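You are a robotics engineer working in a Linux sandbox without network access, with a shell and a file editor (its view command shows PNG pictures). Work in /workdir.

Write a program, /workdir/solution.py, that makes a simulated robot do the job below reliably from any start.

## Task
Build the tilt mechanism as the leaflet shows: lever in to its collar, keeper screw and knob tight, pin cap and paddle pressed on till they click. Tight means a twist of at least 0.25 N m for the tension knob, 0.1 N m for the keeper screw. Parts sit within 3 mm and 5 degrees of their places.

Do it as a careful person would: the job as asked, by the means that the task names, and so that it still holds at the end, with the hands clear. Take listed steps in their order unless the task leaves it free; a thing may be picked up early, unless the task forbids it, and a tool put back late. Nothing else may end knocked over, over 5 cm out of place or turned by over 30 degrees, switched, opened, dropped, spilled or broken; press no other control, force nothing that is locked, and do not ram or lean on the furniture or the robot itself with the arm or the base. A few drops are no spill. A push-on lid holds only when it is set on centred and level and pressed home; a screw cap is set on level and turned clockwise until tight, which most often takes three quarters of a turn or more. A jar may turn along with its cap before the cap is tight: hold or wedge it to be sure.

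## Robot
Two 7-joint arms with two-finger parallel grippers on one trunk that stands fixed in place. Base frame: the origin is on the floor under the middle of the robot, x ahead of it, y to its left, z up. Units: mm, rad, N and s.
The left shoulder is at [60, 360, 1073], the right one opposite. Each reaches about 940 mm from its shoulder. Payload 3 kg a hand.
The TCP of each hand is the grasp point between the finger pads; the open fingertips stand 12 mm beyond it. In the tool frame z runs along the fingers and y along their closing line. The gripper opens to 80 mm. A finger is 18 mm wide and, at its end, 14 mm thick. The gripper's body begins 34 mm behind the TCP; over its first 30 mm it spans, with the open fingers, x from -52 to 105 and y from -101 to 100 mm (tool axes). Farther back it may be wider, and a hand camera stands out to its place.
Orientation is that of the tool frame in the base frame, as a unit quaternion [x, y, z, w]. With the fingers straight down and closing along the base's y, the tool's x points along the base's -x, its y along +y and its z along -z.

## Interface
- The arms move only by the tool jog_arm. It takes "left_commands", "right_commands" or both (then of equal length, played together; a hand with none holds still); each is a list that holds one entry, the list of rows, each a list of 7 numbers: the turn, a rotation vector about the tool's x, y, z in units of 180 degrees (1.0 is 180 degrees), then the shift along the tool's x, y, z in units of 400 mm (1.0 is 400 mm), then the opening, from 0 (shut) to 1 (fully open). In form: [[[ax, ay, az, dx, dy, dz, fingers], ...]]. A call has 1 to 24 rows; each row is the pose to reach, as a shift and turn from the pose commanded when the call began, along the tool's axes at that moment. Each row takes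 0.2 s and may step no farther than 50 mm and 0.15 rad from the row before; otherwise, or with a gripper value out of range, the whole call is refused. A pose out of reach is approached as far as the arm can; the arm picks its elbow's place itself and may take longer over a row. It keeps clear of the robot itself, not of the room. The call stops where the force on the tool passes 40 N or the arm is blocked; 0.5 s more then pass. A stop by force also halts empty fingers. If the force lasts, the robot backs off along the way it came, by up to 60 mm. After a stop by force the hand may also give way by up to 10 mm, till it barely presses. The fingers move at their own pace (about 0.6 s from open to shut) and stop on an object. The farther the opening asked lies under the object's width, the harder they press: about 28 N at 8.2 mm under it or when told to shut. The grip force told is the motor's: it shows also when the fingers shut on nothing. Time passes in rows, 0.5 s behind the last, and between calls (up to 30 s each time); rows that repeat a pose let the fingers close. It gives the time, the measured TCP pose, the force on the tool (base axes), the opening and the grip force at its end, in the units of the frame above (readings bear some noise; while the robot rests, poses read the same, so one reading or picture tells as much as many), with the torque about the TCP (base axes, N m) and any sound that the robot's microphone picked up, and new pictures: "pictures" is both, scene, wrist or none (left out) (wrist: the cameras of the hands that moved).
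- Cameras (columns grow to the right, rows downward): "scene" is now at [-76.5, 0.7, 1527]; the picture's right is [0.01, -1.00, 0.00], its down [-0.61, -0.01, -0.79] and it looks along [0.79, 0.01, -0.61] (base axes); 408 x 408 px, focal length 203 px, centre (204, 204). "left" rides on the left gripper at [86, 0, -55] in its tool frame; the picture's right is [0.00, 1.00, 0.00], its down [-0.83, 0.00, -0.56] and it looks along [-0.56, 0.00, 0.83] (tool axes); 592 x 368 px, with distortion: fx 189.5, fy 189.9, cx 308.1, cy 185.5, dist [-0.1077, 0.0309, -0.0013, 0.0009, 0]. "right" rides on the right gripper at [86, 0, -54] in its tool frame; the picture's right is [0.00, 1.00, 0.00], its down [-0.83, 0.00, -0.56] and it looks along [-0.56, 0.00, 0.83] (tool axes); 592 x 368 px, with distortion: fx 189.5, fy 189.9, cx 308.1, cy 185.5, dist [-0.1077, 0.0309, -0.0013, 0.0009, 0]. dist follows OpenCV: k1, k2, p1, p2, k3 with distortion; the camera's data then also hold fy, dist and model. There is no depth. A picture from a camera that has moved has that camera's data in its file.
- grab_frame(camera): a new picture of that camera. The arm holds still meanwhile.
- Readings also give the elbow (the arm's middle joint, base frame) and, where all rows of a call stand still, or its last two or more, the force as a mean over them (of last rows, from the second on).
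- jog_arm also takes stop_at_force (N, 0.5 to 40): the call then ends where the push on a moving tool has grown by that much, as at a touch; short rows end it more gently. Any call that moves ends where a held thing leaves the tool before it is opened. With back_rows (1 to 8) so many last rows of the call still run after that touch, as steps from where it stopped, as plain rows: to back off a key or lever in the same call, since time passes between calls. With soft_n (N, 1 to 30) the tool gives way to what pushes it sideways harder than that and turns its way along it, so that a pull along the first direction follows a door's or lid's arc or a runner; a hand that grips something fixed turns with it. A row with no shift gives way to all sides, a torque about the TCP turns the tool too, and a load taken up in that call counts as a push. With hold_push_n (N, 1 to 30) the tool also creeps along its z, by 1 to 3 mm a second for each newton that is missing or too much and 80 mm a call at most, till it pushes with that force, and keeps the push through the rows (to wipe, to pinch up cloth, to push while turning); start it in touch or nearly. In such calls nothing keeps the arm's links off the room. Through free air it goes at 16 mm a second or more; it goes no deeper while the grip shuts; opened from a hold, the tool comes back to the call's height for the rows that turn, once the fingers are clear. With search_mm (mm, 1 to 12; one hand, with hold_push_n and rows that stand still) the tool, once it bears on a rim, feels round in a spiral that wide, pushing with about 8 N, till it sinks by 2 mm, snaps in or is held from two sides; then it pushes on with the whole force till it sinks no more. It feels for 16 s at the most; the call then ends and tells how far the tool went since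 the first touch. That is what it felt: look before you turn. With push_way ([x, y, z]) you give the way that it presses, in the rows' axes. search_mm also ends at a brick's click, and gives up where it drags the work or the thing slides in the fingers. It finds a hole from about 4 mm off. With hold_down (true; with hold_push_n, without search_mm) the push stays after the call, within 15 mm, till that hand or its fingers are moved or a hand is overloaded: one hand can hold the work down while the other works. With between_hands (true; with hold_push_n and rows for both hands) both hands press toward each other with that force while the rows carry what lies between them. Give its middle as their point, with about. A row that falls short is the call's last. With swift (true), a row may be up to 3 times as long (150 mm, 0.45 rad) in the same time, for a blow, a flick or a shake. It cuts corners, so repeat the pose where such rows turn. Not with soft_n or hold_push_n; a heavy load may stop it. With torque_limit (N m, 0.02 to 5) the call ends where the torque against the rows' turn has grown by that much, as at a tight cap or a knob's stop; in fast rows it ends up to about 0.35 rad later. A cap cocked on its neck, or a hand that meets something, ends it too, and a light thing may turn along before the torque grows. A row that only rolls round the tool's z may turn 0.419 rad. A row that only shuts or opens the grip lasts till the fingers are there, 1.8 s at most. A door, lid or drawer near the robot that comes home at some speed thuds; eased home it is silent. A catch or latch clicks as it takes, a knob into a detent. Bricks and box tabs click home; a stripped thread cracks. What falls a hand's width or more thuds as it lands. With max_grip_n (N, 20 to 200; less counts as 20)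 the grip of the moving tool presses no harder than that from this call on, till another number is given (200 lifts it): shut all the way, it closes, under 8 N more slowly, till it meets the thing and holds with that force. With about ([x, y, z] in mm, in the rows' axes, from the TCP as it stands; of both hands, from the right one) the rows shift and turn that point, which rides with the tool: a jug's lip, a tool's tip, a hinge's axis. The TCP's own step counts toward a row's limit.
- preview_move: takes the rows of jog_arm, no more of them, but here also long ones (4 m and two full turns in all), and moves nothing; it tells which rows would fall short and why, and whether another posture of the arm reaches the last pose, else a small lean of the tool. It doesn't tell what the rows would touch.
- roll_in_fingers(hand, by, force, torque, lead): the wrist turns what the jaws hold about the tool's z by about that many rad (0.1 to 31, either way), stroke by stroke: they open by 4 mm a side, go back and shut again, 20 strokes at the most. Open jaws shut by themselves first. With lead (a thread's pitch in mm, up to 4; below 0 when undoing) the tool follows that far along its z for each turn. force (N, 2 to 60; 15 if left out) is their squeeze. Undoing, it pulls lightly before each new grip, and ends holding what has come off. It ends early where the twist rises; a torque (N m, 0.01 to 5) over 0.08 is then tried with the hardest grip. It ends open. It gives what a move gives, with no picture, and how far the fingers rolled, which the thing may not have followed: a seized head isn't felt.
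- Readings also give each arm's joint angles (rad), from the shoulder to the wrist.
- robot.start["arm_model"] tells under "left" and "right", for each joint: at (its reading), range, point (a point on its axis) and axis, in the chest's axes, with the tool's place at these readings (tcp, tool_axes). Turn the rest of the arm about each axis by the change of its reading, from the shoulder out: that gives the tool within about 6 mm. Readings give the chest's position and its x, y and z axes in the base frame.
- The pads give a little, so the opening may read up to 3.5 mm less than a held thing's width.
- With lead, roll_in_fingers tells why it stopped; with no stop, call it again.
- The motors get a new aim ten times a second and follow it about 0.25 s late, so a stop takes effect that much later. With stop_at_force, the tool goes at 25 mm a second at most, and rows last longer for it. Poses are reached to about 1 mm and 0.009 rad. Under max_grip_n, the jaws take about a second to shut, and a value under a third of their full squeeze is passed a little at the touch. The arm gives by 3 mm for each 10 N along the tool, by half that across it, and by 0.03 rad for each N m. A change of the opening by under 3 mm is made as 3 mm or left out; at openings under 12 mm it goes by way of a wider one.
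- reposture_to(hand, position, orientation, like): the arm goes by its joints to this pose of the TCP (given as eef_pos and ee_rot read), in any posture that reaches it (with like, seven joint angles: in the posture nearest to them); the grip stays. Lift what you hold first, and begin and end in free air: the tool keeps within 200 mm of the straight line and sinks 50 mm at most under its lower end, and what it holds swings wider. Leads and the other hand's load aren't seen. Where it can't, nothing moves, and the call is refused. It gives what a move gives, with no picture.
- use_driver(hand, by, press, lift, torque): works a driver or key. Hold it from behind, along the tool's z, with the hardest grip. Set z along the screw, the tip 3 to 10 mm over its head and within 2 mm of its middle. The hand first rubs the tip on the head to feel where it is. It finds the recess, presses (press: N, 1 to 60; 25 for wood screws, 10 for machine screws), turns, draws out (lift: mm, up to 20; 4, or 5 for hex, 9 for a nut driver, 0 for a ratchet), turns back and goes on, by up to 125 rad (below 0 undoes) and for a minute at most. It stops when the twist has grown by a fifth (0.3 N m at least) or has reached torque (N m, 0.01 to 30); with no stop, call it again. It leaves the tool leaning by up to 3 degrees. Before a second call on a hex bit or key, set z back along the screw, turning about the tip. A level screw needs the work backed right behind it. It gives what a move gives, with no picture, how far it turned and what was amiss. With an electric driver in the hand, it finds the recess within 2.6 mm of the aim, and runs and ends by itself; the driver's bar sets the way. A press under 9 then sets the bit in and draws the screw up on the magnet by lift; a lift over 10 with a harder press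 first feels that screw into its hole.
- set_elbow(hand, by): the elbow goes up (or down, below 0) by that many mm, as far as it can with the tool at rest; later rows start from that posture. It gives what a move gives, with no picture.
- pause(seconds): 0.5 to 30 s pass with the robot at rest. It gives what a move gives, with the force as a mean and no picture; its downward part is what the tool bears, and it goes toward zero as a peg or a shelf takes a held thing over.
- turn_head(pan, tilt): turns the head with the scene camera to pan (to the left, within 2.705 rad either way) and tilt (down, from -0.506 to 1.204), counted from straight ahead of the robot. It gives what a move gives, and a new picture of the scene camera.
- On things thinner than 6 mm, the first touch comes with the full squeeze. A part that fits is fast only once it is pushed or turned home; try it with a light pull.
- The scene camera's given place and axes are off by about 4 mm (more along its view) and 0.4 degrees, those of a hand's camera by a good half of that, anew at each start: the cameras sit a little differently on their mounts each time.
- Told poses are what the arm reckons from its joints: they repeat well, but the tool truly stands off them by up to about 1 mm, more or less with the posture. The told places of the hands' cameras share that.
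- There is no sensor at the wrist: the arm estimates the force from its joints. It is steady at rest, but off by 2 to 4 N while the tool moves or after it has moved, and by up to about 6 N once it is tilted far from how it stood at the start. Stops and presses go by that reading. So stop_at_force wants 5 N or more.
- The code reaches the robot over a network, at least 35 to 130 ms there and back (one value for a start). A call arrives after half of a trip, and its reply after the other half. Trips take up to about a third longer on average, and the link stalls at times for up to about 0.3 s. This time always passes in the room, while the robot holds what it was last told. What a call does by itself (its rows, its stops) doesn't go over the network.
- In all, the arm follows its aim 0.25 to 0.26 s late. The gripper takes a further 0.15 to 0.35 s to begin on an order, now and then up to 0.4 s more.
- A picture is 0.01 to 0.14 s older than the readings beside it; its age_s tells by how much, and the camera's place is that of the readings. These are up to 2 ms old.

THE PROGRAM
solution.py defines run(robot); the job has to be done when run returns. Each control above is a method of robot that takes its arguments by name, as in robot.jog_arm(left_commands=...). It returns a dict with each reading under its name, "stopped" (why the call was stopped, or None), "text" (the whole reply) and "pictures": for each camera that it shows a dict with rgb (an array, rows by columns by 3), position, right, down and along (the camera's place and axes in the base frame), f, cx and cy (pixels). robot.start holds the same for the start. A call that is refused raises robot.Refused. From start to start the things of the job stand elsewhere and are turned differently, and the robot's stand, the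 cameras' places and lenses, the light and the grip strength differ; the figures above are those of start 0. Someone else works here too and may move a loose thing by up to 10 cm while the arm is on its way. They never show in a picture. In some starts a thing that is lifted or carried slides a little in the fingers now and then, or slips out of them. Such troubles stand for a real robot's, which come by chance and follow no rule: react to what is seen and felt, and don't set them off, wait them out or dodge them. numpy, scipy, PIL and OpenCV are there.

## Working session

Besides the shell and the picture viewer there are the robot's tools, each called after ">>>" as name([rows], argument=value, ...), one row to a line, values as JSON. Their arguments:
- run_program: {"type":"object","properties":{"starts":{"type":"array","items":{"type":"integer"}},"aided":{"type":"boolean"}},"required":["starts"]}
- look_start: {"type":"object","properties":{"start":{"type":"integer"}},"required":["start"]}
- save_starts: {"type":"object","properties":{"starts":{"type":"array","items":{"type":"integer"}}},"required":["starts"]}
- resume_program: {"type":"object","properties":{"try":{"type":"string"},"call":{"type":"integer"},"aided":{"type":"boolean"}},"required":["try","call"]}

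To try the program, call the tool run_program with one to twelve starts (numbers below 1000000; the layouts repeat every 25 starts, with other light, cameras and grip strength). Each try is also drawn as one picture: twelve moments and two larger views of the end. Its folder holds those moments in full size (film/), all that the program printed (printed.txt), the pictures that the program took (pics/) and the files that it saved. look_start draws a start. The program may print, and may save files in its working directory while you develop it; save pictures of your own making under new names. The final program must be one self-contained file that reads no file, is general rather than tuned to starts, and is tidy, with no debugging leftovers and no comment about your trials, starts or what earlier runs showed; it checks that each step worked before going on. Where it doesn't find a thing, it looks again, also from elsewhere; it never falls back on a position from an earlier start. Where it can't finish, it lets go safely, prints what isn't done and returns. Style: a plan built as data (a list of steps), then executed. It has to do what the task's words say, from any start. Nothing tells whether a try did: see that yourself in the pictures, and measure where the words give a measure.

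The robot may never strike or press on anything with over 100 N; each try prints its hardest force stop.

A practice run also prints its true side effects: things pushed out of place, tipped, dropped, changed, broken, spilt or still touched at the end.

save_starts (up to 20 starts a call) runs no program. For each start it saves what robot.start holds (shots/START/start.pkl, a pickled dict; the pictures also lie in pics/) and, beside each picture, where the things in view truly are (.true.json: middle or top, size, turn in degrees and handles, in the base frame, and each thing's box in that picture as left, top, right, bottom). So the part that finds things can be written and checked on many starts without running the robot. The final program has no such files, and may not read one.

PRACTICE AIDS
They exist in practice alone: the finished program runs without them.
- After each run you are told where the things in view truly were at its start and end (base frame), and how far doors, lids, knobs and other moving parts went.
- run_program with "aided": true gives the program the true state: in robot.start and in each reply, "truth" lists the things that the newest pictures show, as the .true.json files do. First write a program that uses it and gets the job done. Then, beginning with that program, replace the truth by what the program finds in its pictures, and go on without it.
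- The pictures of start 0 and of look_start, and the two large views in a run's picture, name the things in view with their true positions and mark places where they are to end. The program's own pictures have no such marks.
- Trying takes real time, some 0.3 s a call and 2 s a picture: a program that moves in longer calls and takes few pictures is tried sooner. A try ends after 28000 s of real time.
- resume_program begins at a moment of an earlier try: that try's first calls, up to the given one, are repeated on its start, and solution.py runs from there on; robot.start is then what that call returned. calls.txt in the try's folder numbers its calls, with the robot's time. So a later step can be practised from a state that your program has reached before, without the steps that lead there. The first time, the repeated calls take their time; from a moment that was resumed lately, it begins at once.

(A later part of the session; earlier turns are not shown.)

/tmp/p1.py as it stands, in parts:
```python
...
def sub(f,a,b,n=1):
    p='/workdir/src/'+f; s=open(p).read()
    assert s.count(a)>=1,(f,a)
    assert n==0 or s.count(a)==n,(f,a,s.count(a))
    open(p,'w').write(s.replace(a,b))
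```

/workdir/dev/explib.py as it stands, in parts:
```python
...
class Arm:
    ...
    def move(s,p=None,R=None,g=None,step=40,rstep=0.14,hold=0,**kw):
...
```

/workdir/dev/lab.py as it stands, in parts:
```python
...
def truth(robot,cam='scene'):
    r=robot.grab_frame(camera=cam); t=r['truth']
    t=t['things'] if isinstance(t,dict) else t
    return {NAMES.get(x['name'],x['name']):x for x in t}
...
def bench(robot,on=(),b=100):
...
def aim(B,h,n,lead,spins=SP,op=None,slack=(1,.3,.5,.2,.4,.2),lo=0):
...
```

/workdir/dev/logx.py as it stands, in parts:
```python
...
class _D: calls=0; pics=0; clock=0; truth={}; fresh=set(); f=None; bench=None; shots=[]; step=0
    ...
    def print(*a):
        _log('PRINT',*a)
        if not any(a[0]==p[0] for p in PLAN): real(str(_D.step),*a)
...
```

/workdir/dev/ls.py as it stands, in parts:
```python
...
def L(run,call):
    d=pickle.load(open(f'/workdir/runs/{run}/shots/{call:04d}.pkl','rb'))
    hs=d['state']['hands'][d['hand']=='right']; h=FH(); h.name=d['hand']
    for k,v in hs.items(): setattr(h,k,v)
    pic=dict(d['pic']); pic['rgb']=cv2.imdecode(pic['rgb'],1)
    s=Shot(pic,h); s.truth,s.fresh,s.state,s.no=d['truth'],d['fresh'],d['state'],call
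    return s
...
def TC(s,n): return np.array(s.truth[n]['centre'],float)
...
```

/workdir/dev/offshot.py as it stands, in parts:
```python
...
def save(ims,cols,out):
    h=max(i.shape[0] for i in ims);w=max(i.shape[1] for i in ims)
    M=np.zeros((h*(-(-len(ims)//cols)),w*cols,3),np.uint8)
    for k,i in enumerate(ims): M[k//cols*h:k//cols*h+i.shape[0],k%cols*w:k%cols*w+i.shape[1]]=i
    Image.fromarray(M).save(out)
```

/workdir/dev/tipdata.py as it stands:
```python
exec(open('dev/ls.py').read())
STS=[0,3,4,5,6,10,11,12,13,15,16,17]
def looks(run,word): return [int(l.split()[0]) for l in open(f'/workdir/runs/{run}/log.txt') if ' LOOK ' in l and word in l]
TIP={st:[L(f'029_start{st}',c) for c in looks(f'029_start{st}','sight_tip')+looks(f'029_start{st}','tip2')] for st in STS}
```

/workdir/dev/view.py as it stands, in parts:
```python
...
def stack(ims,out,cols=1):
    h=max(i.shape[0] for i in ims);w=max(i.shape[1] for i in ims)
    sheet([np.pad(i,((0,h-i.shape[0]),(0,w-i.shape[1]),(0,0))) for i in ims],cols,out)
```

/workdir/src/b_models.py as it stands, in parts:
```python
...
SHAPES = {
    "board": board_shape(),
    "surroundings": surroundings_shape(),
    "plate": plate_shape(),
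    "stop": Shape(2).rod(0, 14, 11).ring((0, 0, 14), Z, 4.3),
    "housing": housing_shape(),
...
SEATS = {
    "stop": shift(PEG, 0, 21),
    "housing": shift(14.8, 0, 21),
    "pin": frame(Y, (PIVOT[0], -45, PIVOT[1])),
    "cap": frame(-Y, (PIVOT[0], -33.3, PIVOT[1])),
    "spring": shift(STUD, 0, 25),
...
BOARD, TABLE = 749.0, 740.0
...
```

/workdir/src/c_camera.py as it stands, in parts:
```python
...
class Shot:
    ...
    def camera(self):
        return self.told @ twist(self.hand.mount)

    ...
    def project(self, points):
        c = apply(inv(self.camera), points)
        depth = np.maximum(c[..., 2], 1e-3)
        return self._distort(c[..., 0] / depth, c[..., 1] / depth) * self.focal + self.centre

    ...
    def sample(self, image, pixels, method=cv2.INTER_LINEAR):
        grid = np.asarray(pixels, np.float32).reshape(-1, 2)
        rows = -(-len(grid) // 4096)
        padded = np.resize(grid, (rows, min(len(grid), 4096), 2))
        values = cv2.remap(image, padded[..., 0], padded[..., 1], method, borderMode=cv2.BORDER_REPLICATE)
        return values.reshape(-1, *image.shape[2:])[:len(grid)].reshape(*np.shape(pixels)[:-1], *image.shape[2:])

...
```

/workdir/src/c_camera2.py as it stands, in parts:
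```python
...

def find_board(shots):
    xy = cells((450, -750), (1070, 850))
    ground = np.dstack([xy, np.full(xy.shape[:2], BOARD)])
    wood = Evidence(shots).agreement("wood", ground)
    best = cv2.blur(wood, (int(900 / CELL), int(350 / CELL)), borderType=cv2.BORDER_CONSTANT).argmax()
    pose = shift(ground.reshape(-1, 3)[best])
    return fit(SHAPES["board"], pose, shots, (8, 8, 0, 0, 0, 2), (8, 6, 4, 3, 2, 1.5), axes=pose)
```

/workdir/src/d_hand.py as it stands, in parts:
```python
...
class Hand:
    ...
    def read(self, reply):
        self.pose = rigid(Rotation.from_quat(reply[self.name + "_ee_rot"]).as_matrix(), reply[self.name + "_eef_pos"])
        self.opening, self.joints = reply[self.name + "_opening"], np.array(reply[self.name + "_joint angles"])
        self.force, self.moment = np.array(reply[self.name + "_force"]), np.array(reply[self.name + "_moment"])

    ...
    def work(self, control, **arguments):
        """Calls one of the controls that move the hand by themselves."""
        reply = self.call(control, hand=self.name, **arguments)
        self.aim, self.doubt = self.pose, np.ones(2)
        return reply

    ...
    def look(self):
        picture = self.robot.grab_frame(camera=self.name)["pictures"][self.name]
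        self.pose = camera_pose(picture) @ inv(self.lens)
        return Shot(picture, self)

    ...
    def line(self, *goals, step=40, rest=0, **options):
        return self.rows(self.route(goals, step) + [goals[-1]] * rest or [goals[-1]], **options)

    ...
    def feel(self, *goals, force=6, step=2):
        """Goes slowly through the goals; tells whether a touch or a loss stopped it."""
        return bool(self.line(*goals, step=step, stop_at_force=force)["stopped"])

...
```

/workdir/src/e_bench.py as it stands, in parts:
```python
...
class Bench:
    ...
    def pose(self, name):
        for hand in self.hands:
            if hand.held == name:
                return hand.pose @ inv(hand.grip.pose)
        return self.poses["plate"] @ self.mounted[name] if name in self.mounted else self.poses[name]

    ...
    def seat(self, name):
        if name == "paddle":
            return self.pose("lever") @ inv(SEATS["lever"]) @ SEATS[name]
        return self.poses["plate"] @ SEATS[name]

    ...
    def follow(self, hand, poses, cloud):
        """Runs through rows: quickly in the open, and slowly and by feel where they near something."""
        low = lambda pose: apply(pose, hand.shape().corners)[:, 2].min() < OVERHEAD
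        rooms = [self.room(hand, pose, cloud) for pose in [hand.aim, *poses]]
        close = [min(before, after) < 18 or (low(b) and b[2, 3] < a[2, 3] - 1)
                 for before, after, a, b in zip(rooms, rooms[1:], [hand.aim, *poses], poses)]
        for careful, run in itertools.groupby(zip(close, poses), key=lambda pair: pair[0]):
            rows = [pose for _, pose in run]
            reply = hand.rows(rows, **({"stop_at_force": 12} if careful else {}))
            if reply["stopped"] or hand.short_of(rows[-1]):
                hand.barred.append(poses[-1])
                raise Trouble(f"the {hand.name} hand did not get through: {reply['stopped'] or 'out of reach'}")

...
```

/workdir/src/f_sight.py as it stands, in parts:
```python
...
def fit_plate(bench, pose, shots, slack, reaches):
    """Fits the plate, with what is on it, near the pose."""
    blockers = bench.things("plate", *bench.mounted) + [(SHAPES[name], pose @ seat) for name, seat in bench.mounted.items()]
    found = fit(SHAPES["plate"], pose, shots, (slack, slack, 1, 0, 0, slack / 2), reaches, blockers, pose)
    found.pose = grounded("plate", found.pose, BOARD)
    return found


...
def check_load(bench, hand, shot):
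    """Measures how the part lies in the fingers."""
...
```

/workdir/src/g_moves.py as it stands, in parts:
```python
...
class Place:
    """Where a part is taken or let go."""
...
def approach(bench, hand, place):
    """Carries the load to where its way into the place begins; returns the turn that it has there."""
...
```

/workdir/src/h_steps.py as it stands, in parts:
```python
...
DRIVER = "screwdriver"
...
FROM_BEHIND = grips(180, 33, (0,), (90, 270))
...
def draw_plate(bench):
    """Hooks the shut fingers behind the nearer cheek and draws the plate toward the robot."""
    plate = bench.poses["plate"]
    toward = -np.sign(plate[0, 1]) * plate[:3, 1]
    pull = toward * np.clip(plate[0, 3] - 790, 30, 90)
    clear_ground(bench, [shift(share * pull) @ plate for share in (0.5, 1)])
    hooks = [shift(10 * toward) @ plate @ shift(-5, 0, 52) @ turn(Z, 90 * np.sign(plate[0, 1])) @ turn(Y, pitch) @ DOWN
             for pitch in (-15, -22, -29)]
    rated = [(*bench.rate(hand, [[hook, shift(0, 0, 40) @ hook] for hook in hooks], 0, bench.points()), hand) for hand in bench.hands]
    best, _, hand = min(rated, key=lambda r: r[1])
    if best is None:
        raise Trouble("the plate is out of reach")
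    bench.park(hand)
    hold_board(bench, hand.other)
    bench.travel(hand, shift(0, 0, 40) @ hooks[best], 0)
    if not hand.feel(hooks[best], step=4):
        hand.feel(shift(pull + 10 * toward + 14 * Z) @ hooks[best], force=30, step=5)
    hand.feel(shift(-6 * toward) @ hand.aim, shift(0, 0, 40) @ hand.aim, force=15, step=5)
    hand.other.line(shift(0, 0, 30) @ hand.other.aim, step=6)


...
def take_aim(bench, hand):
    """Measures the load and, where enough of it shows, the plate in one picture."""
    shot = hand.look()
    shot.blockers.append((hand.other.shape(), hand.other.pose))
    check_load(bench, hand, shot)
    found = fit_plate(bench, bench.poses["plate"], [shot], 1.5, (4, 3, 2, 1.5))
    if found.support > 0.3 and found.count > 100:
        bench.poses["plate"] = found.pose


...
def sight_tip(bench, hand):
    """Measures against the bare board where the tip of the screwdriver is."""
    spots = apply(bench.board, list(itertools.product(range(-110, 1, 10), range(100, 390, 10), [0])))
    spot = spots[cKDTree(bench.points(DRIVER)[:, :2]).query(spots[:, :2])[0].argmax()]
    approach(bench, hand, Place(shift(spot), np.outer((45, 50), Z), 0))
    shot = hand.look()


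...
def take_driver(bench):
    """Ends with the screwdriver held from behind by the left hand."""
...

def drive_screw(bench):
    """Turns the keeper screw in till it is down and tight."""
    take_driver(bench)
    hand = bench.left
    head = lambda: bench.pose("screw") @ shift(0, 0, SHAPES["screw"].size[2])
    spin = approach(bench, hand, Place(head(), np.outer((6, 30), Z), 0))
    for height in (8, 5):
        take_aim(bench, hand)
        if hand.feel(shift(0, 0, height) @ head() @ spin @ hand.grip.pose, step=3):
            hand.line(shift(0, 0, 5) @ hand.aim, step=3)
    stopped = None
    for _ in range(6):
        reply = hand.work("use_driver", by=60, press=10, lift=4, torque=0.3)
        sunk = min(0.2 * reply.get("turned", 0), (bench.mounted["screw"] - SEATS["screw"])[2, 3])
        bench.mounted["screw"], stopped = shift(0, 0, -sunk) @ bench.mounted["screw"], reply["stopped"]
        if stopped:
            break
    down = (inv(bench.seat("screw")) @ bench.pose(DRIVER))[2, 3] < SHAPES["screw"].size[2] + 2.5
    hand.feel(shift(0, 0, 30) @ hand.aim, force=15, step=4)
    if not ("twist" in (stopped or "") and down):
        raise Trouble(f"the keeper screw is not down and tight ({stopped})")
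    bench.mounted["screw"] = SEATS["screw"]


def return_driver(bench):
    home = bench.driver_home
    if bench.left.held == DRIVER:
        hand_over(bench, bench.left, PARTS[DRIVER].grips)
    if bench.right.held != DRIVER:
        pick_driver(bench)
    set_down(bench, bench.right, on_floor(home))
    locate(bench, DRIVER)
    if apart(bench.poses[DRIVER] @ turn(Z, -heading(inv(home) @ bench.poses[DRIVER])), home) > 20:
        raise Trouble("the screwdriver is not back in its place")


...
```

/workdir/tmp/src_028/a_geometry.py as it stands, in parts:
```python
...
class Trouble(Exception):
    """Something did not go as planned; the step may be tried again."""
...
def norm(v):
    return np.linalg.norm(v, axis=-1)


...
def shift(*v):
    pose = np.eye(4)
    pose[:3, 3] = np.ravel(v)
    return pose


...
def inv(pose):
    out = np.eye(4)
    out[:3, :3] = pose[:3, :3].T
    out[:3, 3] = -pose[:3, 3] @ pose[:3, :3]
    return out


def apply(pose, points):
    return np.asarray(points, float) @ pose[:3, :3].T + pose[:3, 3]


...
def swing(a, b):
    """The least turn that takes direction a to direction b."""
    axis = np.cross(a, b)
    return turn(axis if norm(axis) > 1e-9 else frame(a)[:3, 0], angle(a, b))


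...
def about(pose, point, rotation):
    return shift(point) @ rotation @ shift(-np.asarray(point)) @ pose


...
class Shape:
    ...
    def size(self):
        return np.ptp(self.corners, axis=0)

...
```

```bash
cd /workdir; cat > /tmp/p4.py <<'EOF'
exec(open('/tmp/p1.py').read())
sub('c_camera2.py','''def find_board(shots):''','''def find_tip(shot, length):
    """The tip of the held screwdriver in the tool's frame, or None: the dark spot in which its shiny shaft ends."""
    tone = shot.smooth.mean(2)
    dark = cv2.GaussianBlur(np.log((cv2.medianBlur(np.uint8(tone), 15) + np.float32(15.5)) / (tone + 15)), (0, 0), 0.6)
    tips = np.array(list(itertools.product(np.arange(-25, 25, 0.25), np.arange(-15, 15, 0.25), [length])))
    at = lambda share, side=0: shot.sample(dark, shot.project(apply(shot.tool, tips * share + side * Y)), cv2.INTER_CUBIC)
    shaft = np.mean([np.minimum(at(share), 0.08) for share in np.arange(0.7, 0.96, 0.03)], 0)
    merit = at(0.99) + shaft - np.maximum(at(1.06), 0) - (at(0.99, 4.5) + at(0.99, -4.5)) / 2
    return tips[merit.argmax()] if merit.max() > 0.17 else None


def find_board(shots):''')
sub('h_steps.py','''    """Measures against the bare board where the tip of the screwdriver is."""''','''    """Measures where the screwdriver's tip is: how far out by a touch on the bare board, and how far aside by sight."""''')
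sub('h_steps.py','''    approach(bench, hand, Place(shift(spot), np.outer((45, 50), Z), 0))
    shot = hand.look()
''','''    approach(bench, hand, Place(shift(spot), np.outer((20, 25), Z), 0))
    touched, length = hand.feel(shift(0, 0, -70) @ hand.aim, force=5), hand.pose[2, 3] - BOARD
    hand.line(shift(0, 0, 45) @ hand.aim, step=10)
    tip = find_tip(hand.look(), length) if touched else None
    if tip is None:
        raise Trouble("the tip of the screwdriver is not to be seen")
    hand.grip = replace(hand.grip, pose=shift(-hand.move.grip.pose[:3, 3]) @ hand.move.grip.pose @ swing(tip, Z) @ shift(-tip))
''')
a=open('/workdir/src/h_steps.py').read(); i=a.index('def drive_screw'); j=a.index('def return_driver')
a=a[:i]+'''def drive_screw(bench):
    """Turns the keeper screw in till it is down and tight."""
    take_driver(bench)
    hand = bench.left
    head = lambda: bench.pose("screw") @ shift(0, 0, SHAPES["screw"].size[2])
    approach(bench, hand, Place(head(), np.outer((6, 25), Z), 0))
    hand.line(about(hand.aim, bench.pose(DRIVER)[:3, 3], swing(hand.aim[:3, 2], -Z)))
    for height in (10, 5):
        take_aim(bench, hand)
        if hand.feel(shift((head() - bench.pose(DRIVER))[:3, 3] + height * Z) @ hand.aim, step=3):
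            hand.line(shift(0, 0, 5) @ hand.aim, step=3)
    for _ in range(6):
        stopped = hand.work("use_driver", by=60, press=10, lift=4, torque=0.3)["stopped"]
        if stopped:
            break
    hand.feel(shift(0, 0, -10) @ hand.aim, force=5, step=1)
    proud = (inv(bench.seat("screw")) @ bench.pose(DRIVER))[2, 3] - SHAPES["screw"].size[2]
    hand.feel(shift(0, 0, 30) @ hand.aim, force=15, step=4)
    bench.mounted["screw"] = SEATS["screw"] @ shift(0, 0, np.clip(proud + 1, 0, 7.5))
    if "twist" not in (stopped or "") or abs(proud + 1) > 3:
        raise Trouble(f"the keeper screw is not down and tight ({stopped})")
    bench.mounted["screw"] = SEATS["screw"]


'''+a[j:]
open('/workdir/src/h_steps.py','w').write(a)
sub('h_steps.py','''    check_load(bench, hand, shot)
    found = fit_plate(bench, bench.poses["plate"], [shot], 1.5''','''    if hand.held != DRIVER:
        check_load(bench, hand, shot)
    found = fit_plate(bench, bench.poses["plate"], [shot], 1.5''')
sub('h_steps.py','force=30, step=5)','force=36, step=5)')
sub('e_bench.py','{"stop_at_force": 12}','{"stop_at_force": min(11 + 0.7 * norm(hand.force), 26)}')
EOF
python3 /tmp/p4.py; export OMP_NUM_THREADS=1; cat >> dev/tipdata.py <<'EOF'
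SCR={st:[L(f'029_start{st}',c) for c in looks(f'029_start{st}','screw_views')] for st in STS}
EOF
cat > /tmp/t.py <<'EOF'
exec(open('dev/tipdata.py').read())
g=FROM_BEHIND[0].pose; tip=np.array([3.,5,178]); G=shift(-g[:3,3])@g@swing(tip,Z)@shift(-tip); print(inv(G)[:3,3],apply(inv(G),(0,0,178.1)))
ims=[]
def top(s,t,half=17,sc=5):
    g=np.arange(-half,half,1/sc); P=np.stack([*np.meshgrid(t[0]-g,t[1]-g,indexing='ij'),np.full((len(g),len(g)),t[2])],-1)
    return np.clip(255*(s.sample(s.rgb,s.project(P),cv2.INTER_CUBIC).clip(0)/255)**.8,0,255).astype(np.uint8)
for st in [0,3,4,10,12,15,16,17]:
    shots=SCR[st]; t=TC(shots[0],'screw'); print(st,len(shots),t,shots[0].truth['screw']['yaw'],shots[0].truth['screw']['tilt'],[int(norm(s.camera[:3,3]-t)) for s in shots])
    sel=[shots[i] for i in np.linspace(0,len(shots)-1,10).round().astype(int)]
    ims+=[top(s,t,15,5) for s in sel]
save(ims,10,'tmp/k.png')
EOF
python3 /tmp/t.py
```

```text
[  3.   5. 178.] [-0. -0. -0.]
0 12 [ 626. -462.  744.] 16.0 76 [132, 132, 132, 133, 132, 134, 133, 108, 109, 108, 130, 131]
3 12 [ 552. -212.  744.] -31.0 76 [133, 133, 133, 132, 133, 132, 132, 108, 131, 109, 108, 108]
4 12 [ 776. -359.  748.] -107.0 180 [131, 131, 131, 131, 157, 157, 131, 108, 108, 108, 108, 130]
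10 12 [ 572. -258.  744.] 90.0 76 [128, 129, 129, 130, 130, 129, 129, 107, 150, 129, 130, 107]
12 12 [ 581. -353.  744.] -121.0 76 [131, 131, 131, 132, 131, 132, 131, 107, 107, 108, 129, 108]
15 12 [ 563. -258.  744.] 164.0 76 [131, 131, 130, 130, 130, 130, 129, 106, 149, 127, 127, 106]
16 12 [ 572. -185.  744.] 171.0 76 [135, 135, 135, 135, 135, 134, 135, 111, 133, 132, 132, 110]
17 12 [ 575. -184.  748.] 165.0 180 [139, 140, 140, 139, 140, 139, 139, 116, 137, 138, 116, 116]
```

View /workdir/tmp/k.png

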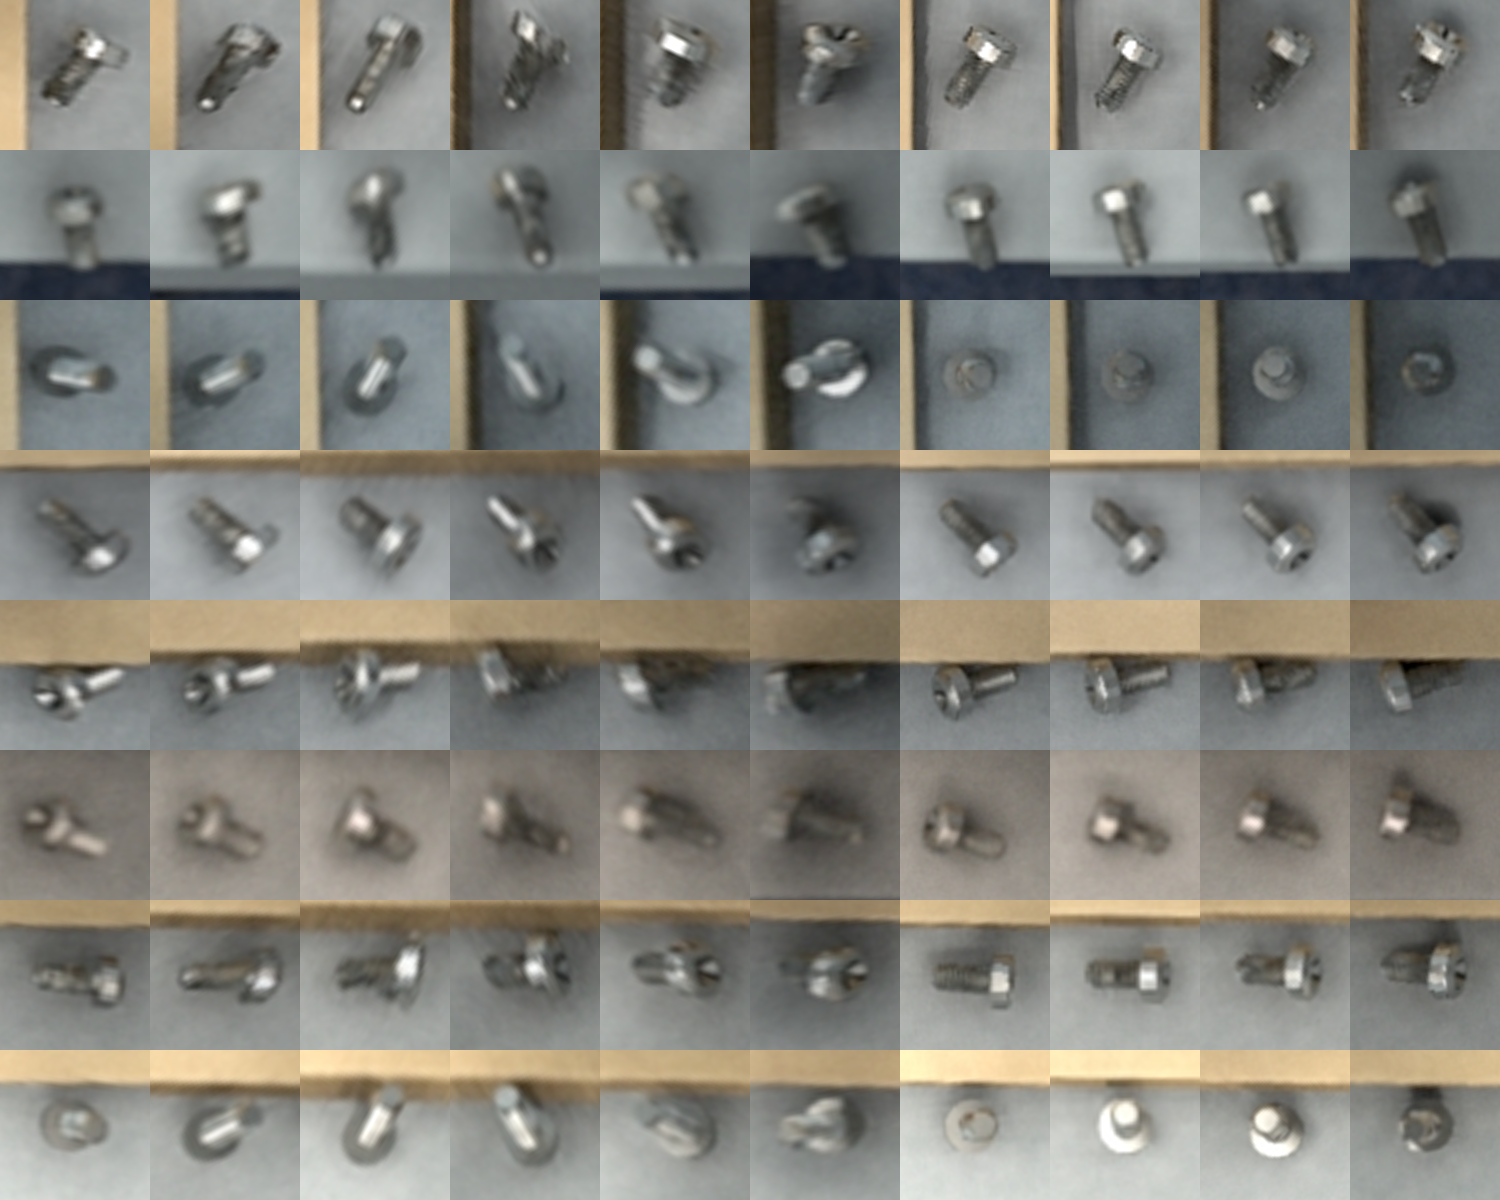

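```bash
cd /workdir; wc -l src/*.py
```

```text
  243 src/a_geometry.py
  121 src/b_models.py
  105 src/b_parts.py
  162 src/c_camera.py
  156 src/c_camera2.py
  202 src/d_hand.py
  166 src/e_bench.py
  174 src/f_sight.py
  199 src/g_moves.py
  382 src/h_steps.py
 1910 total
```

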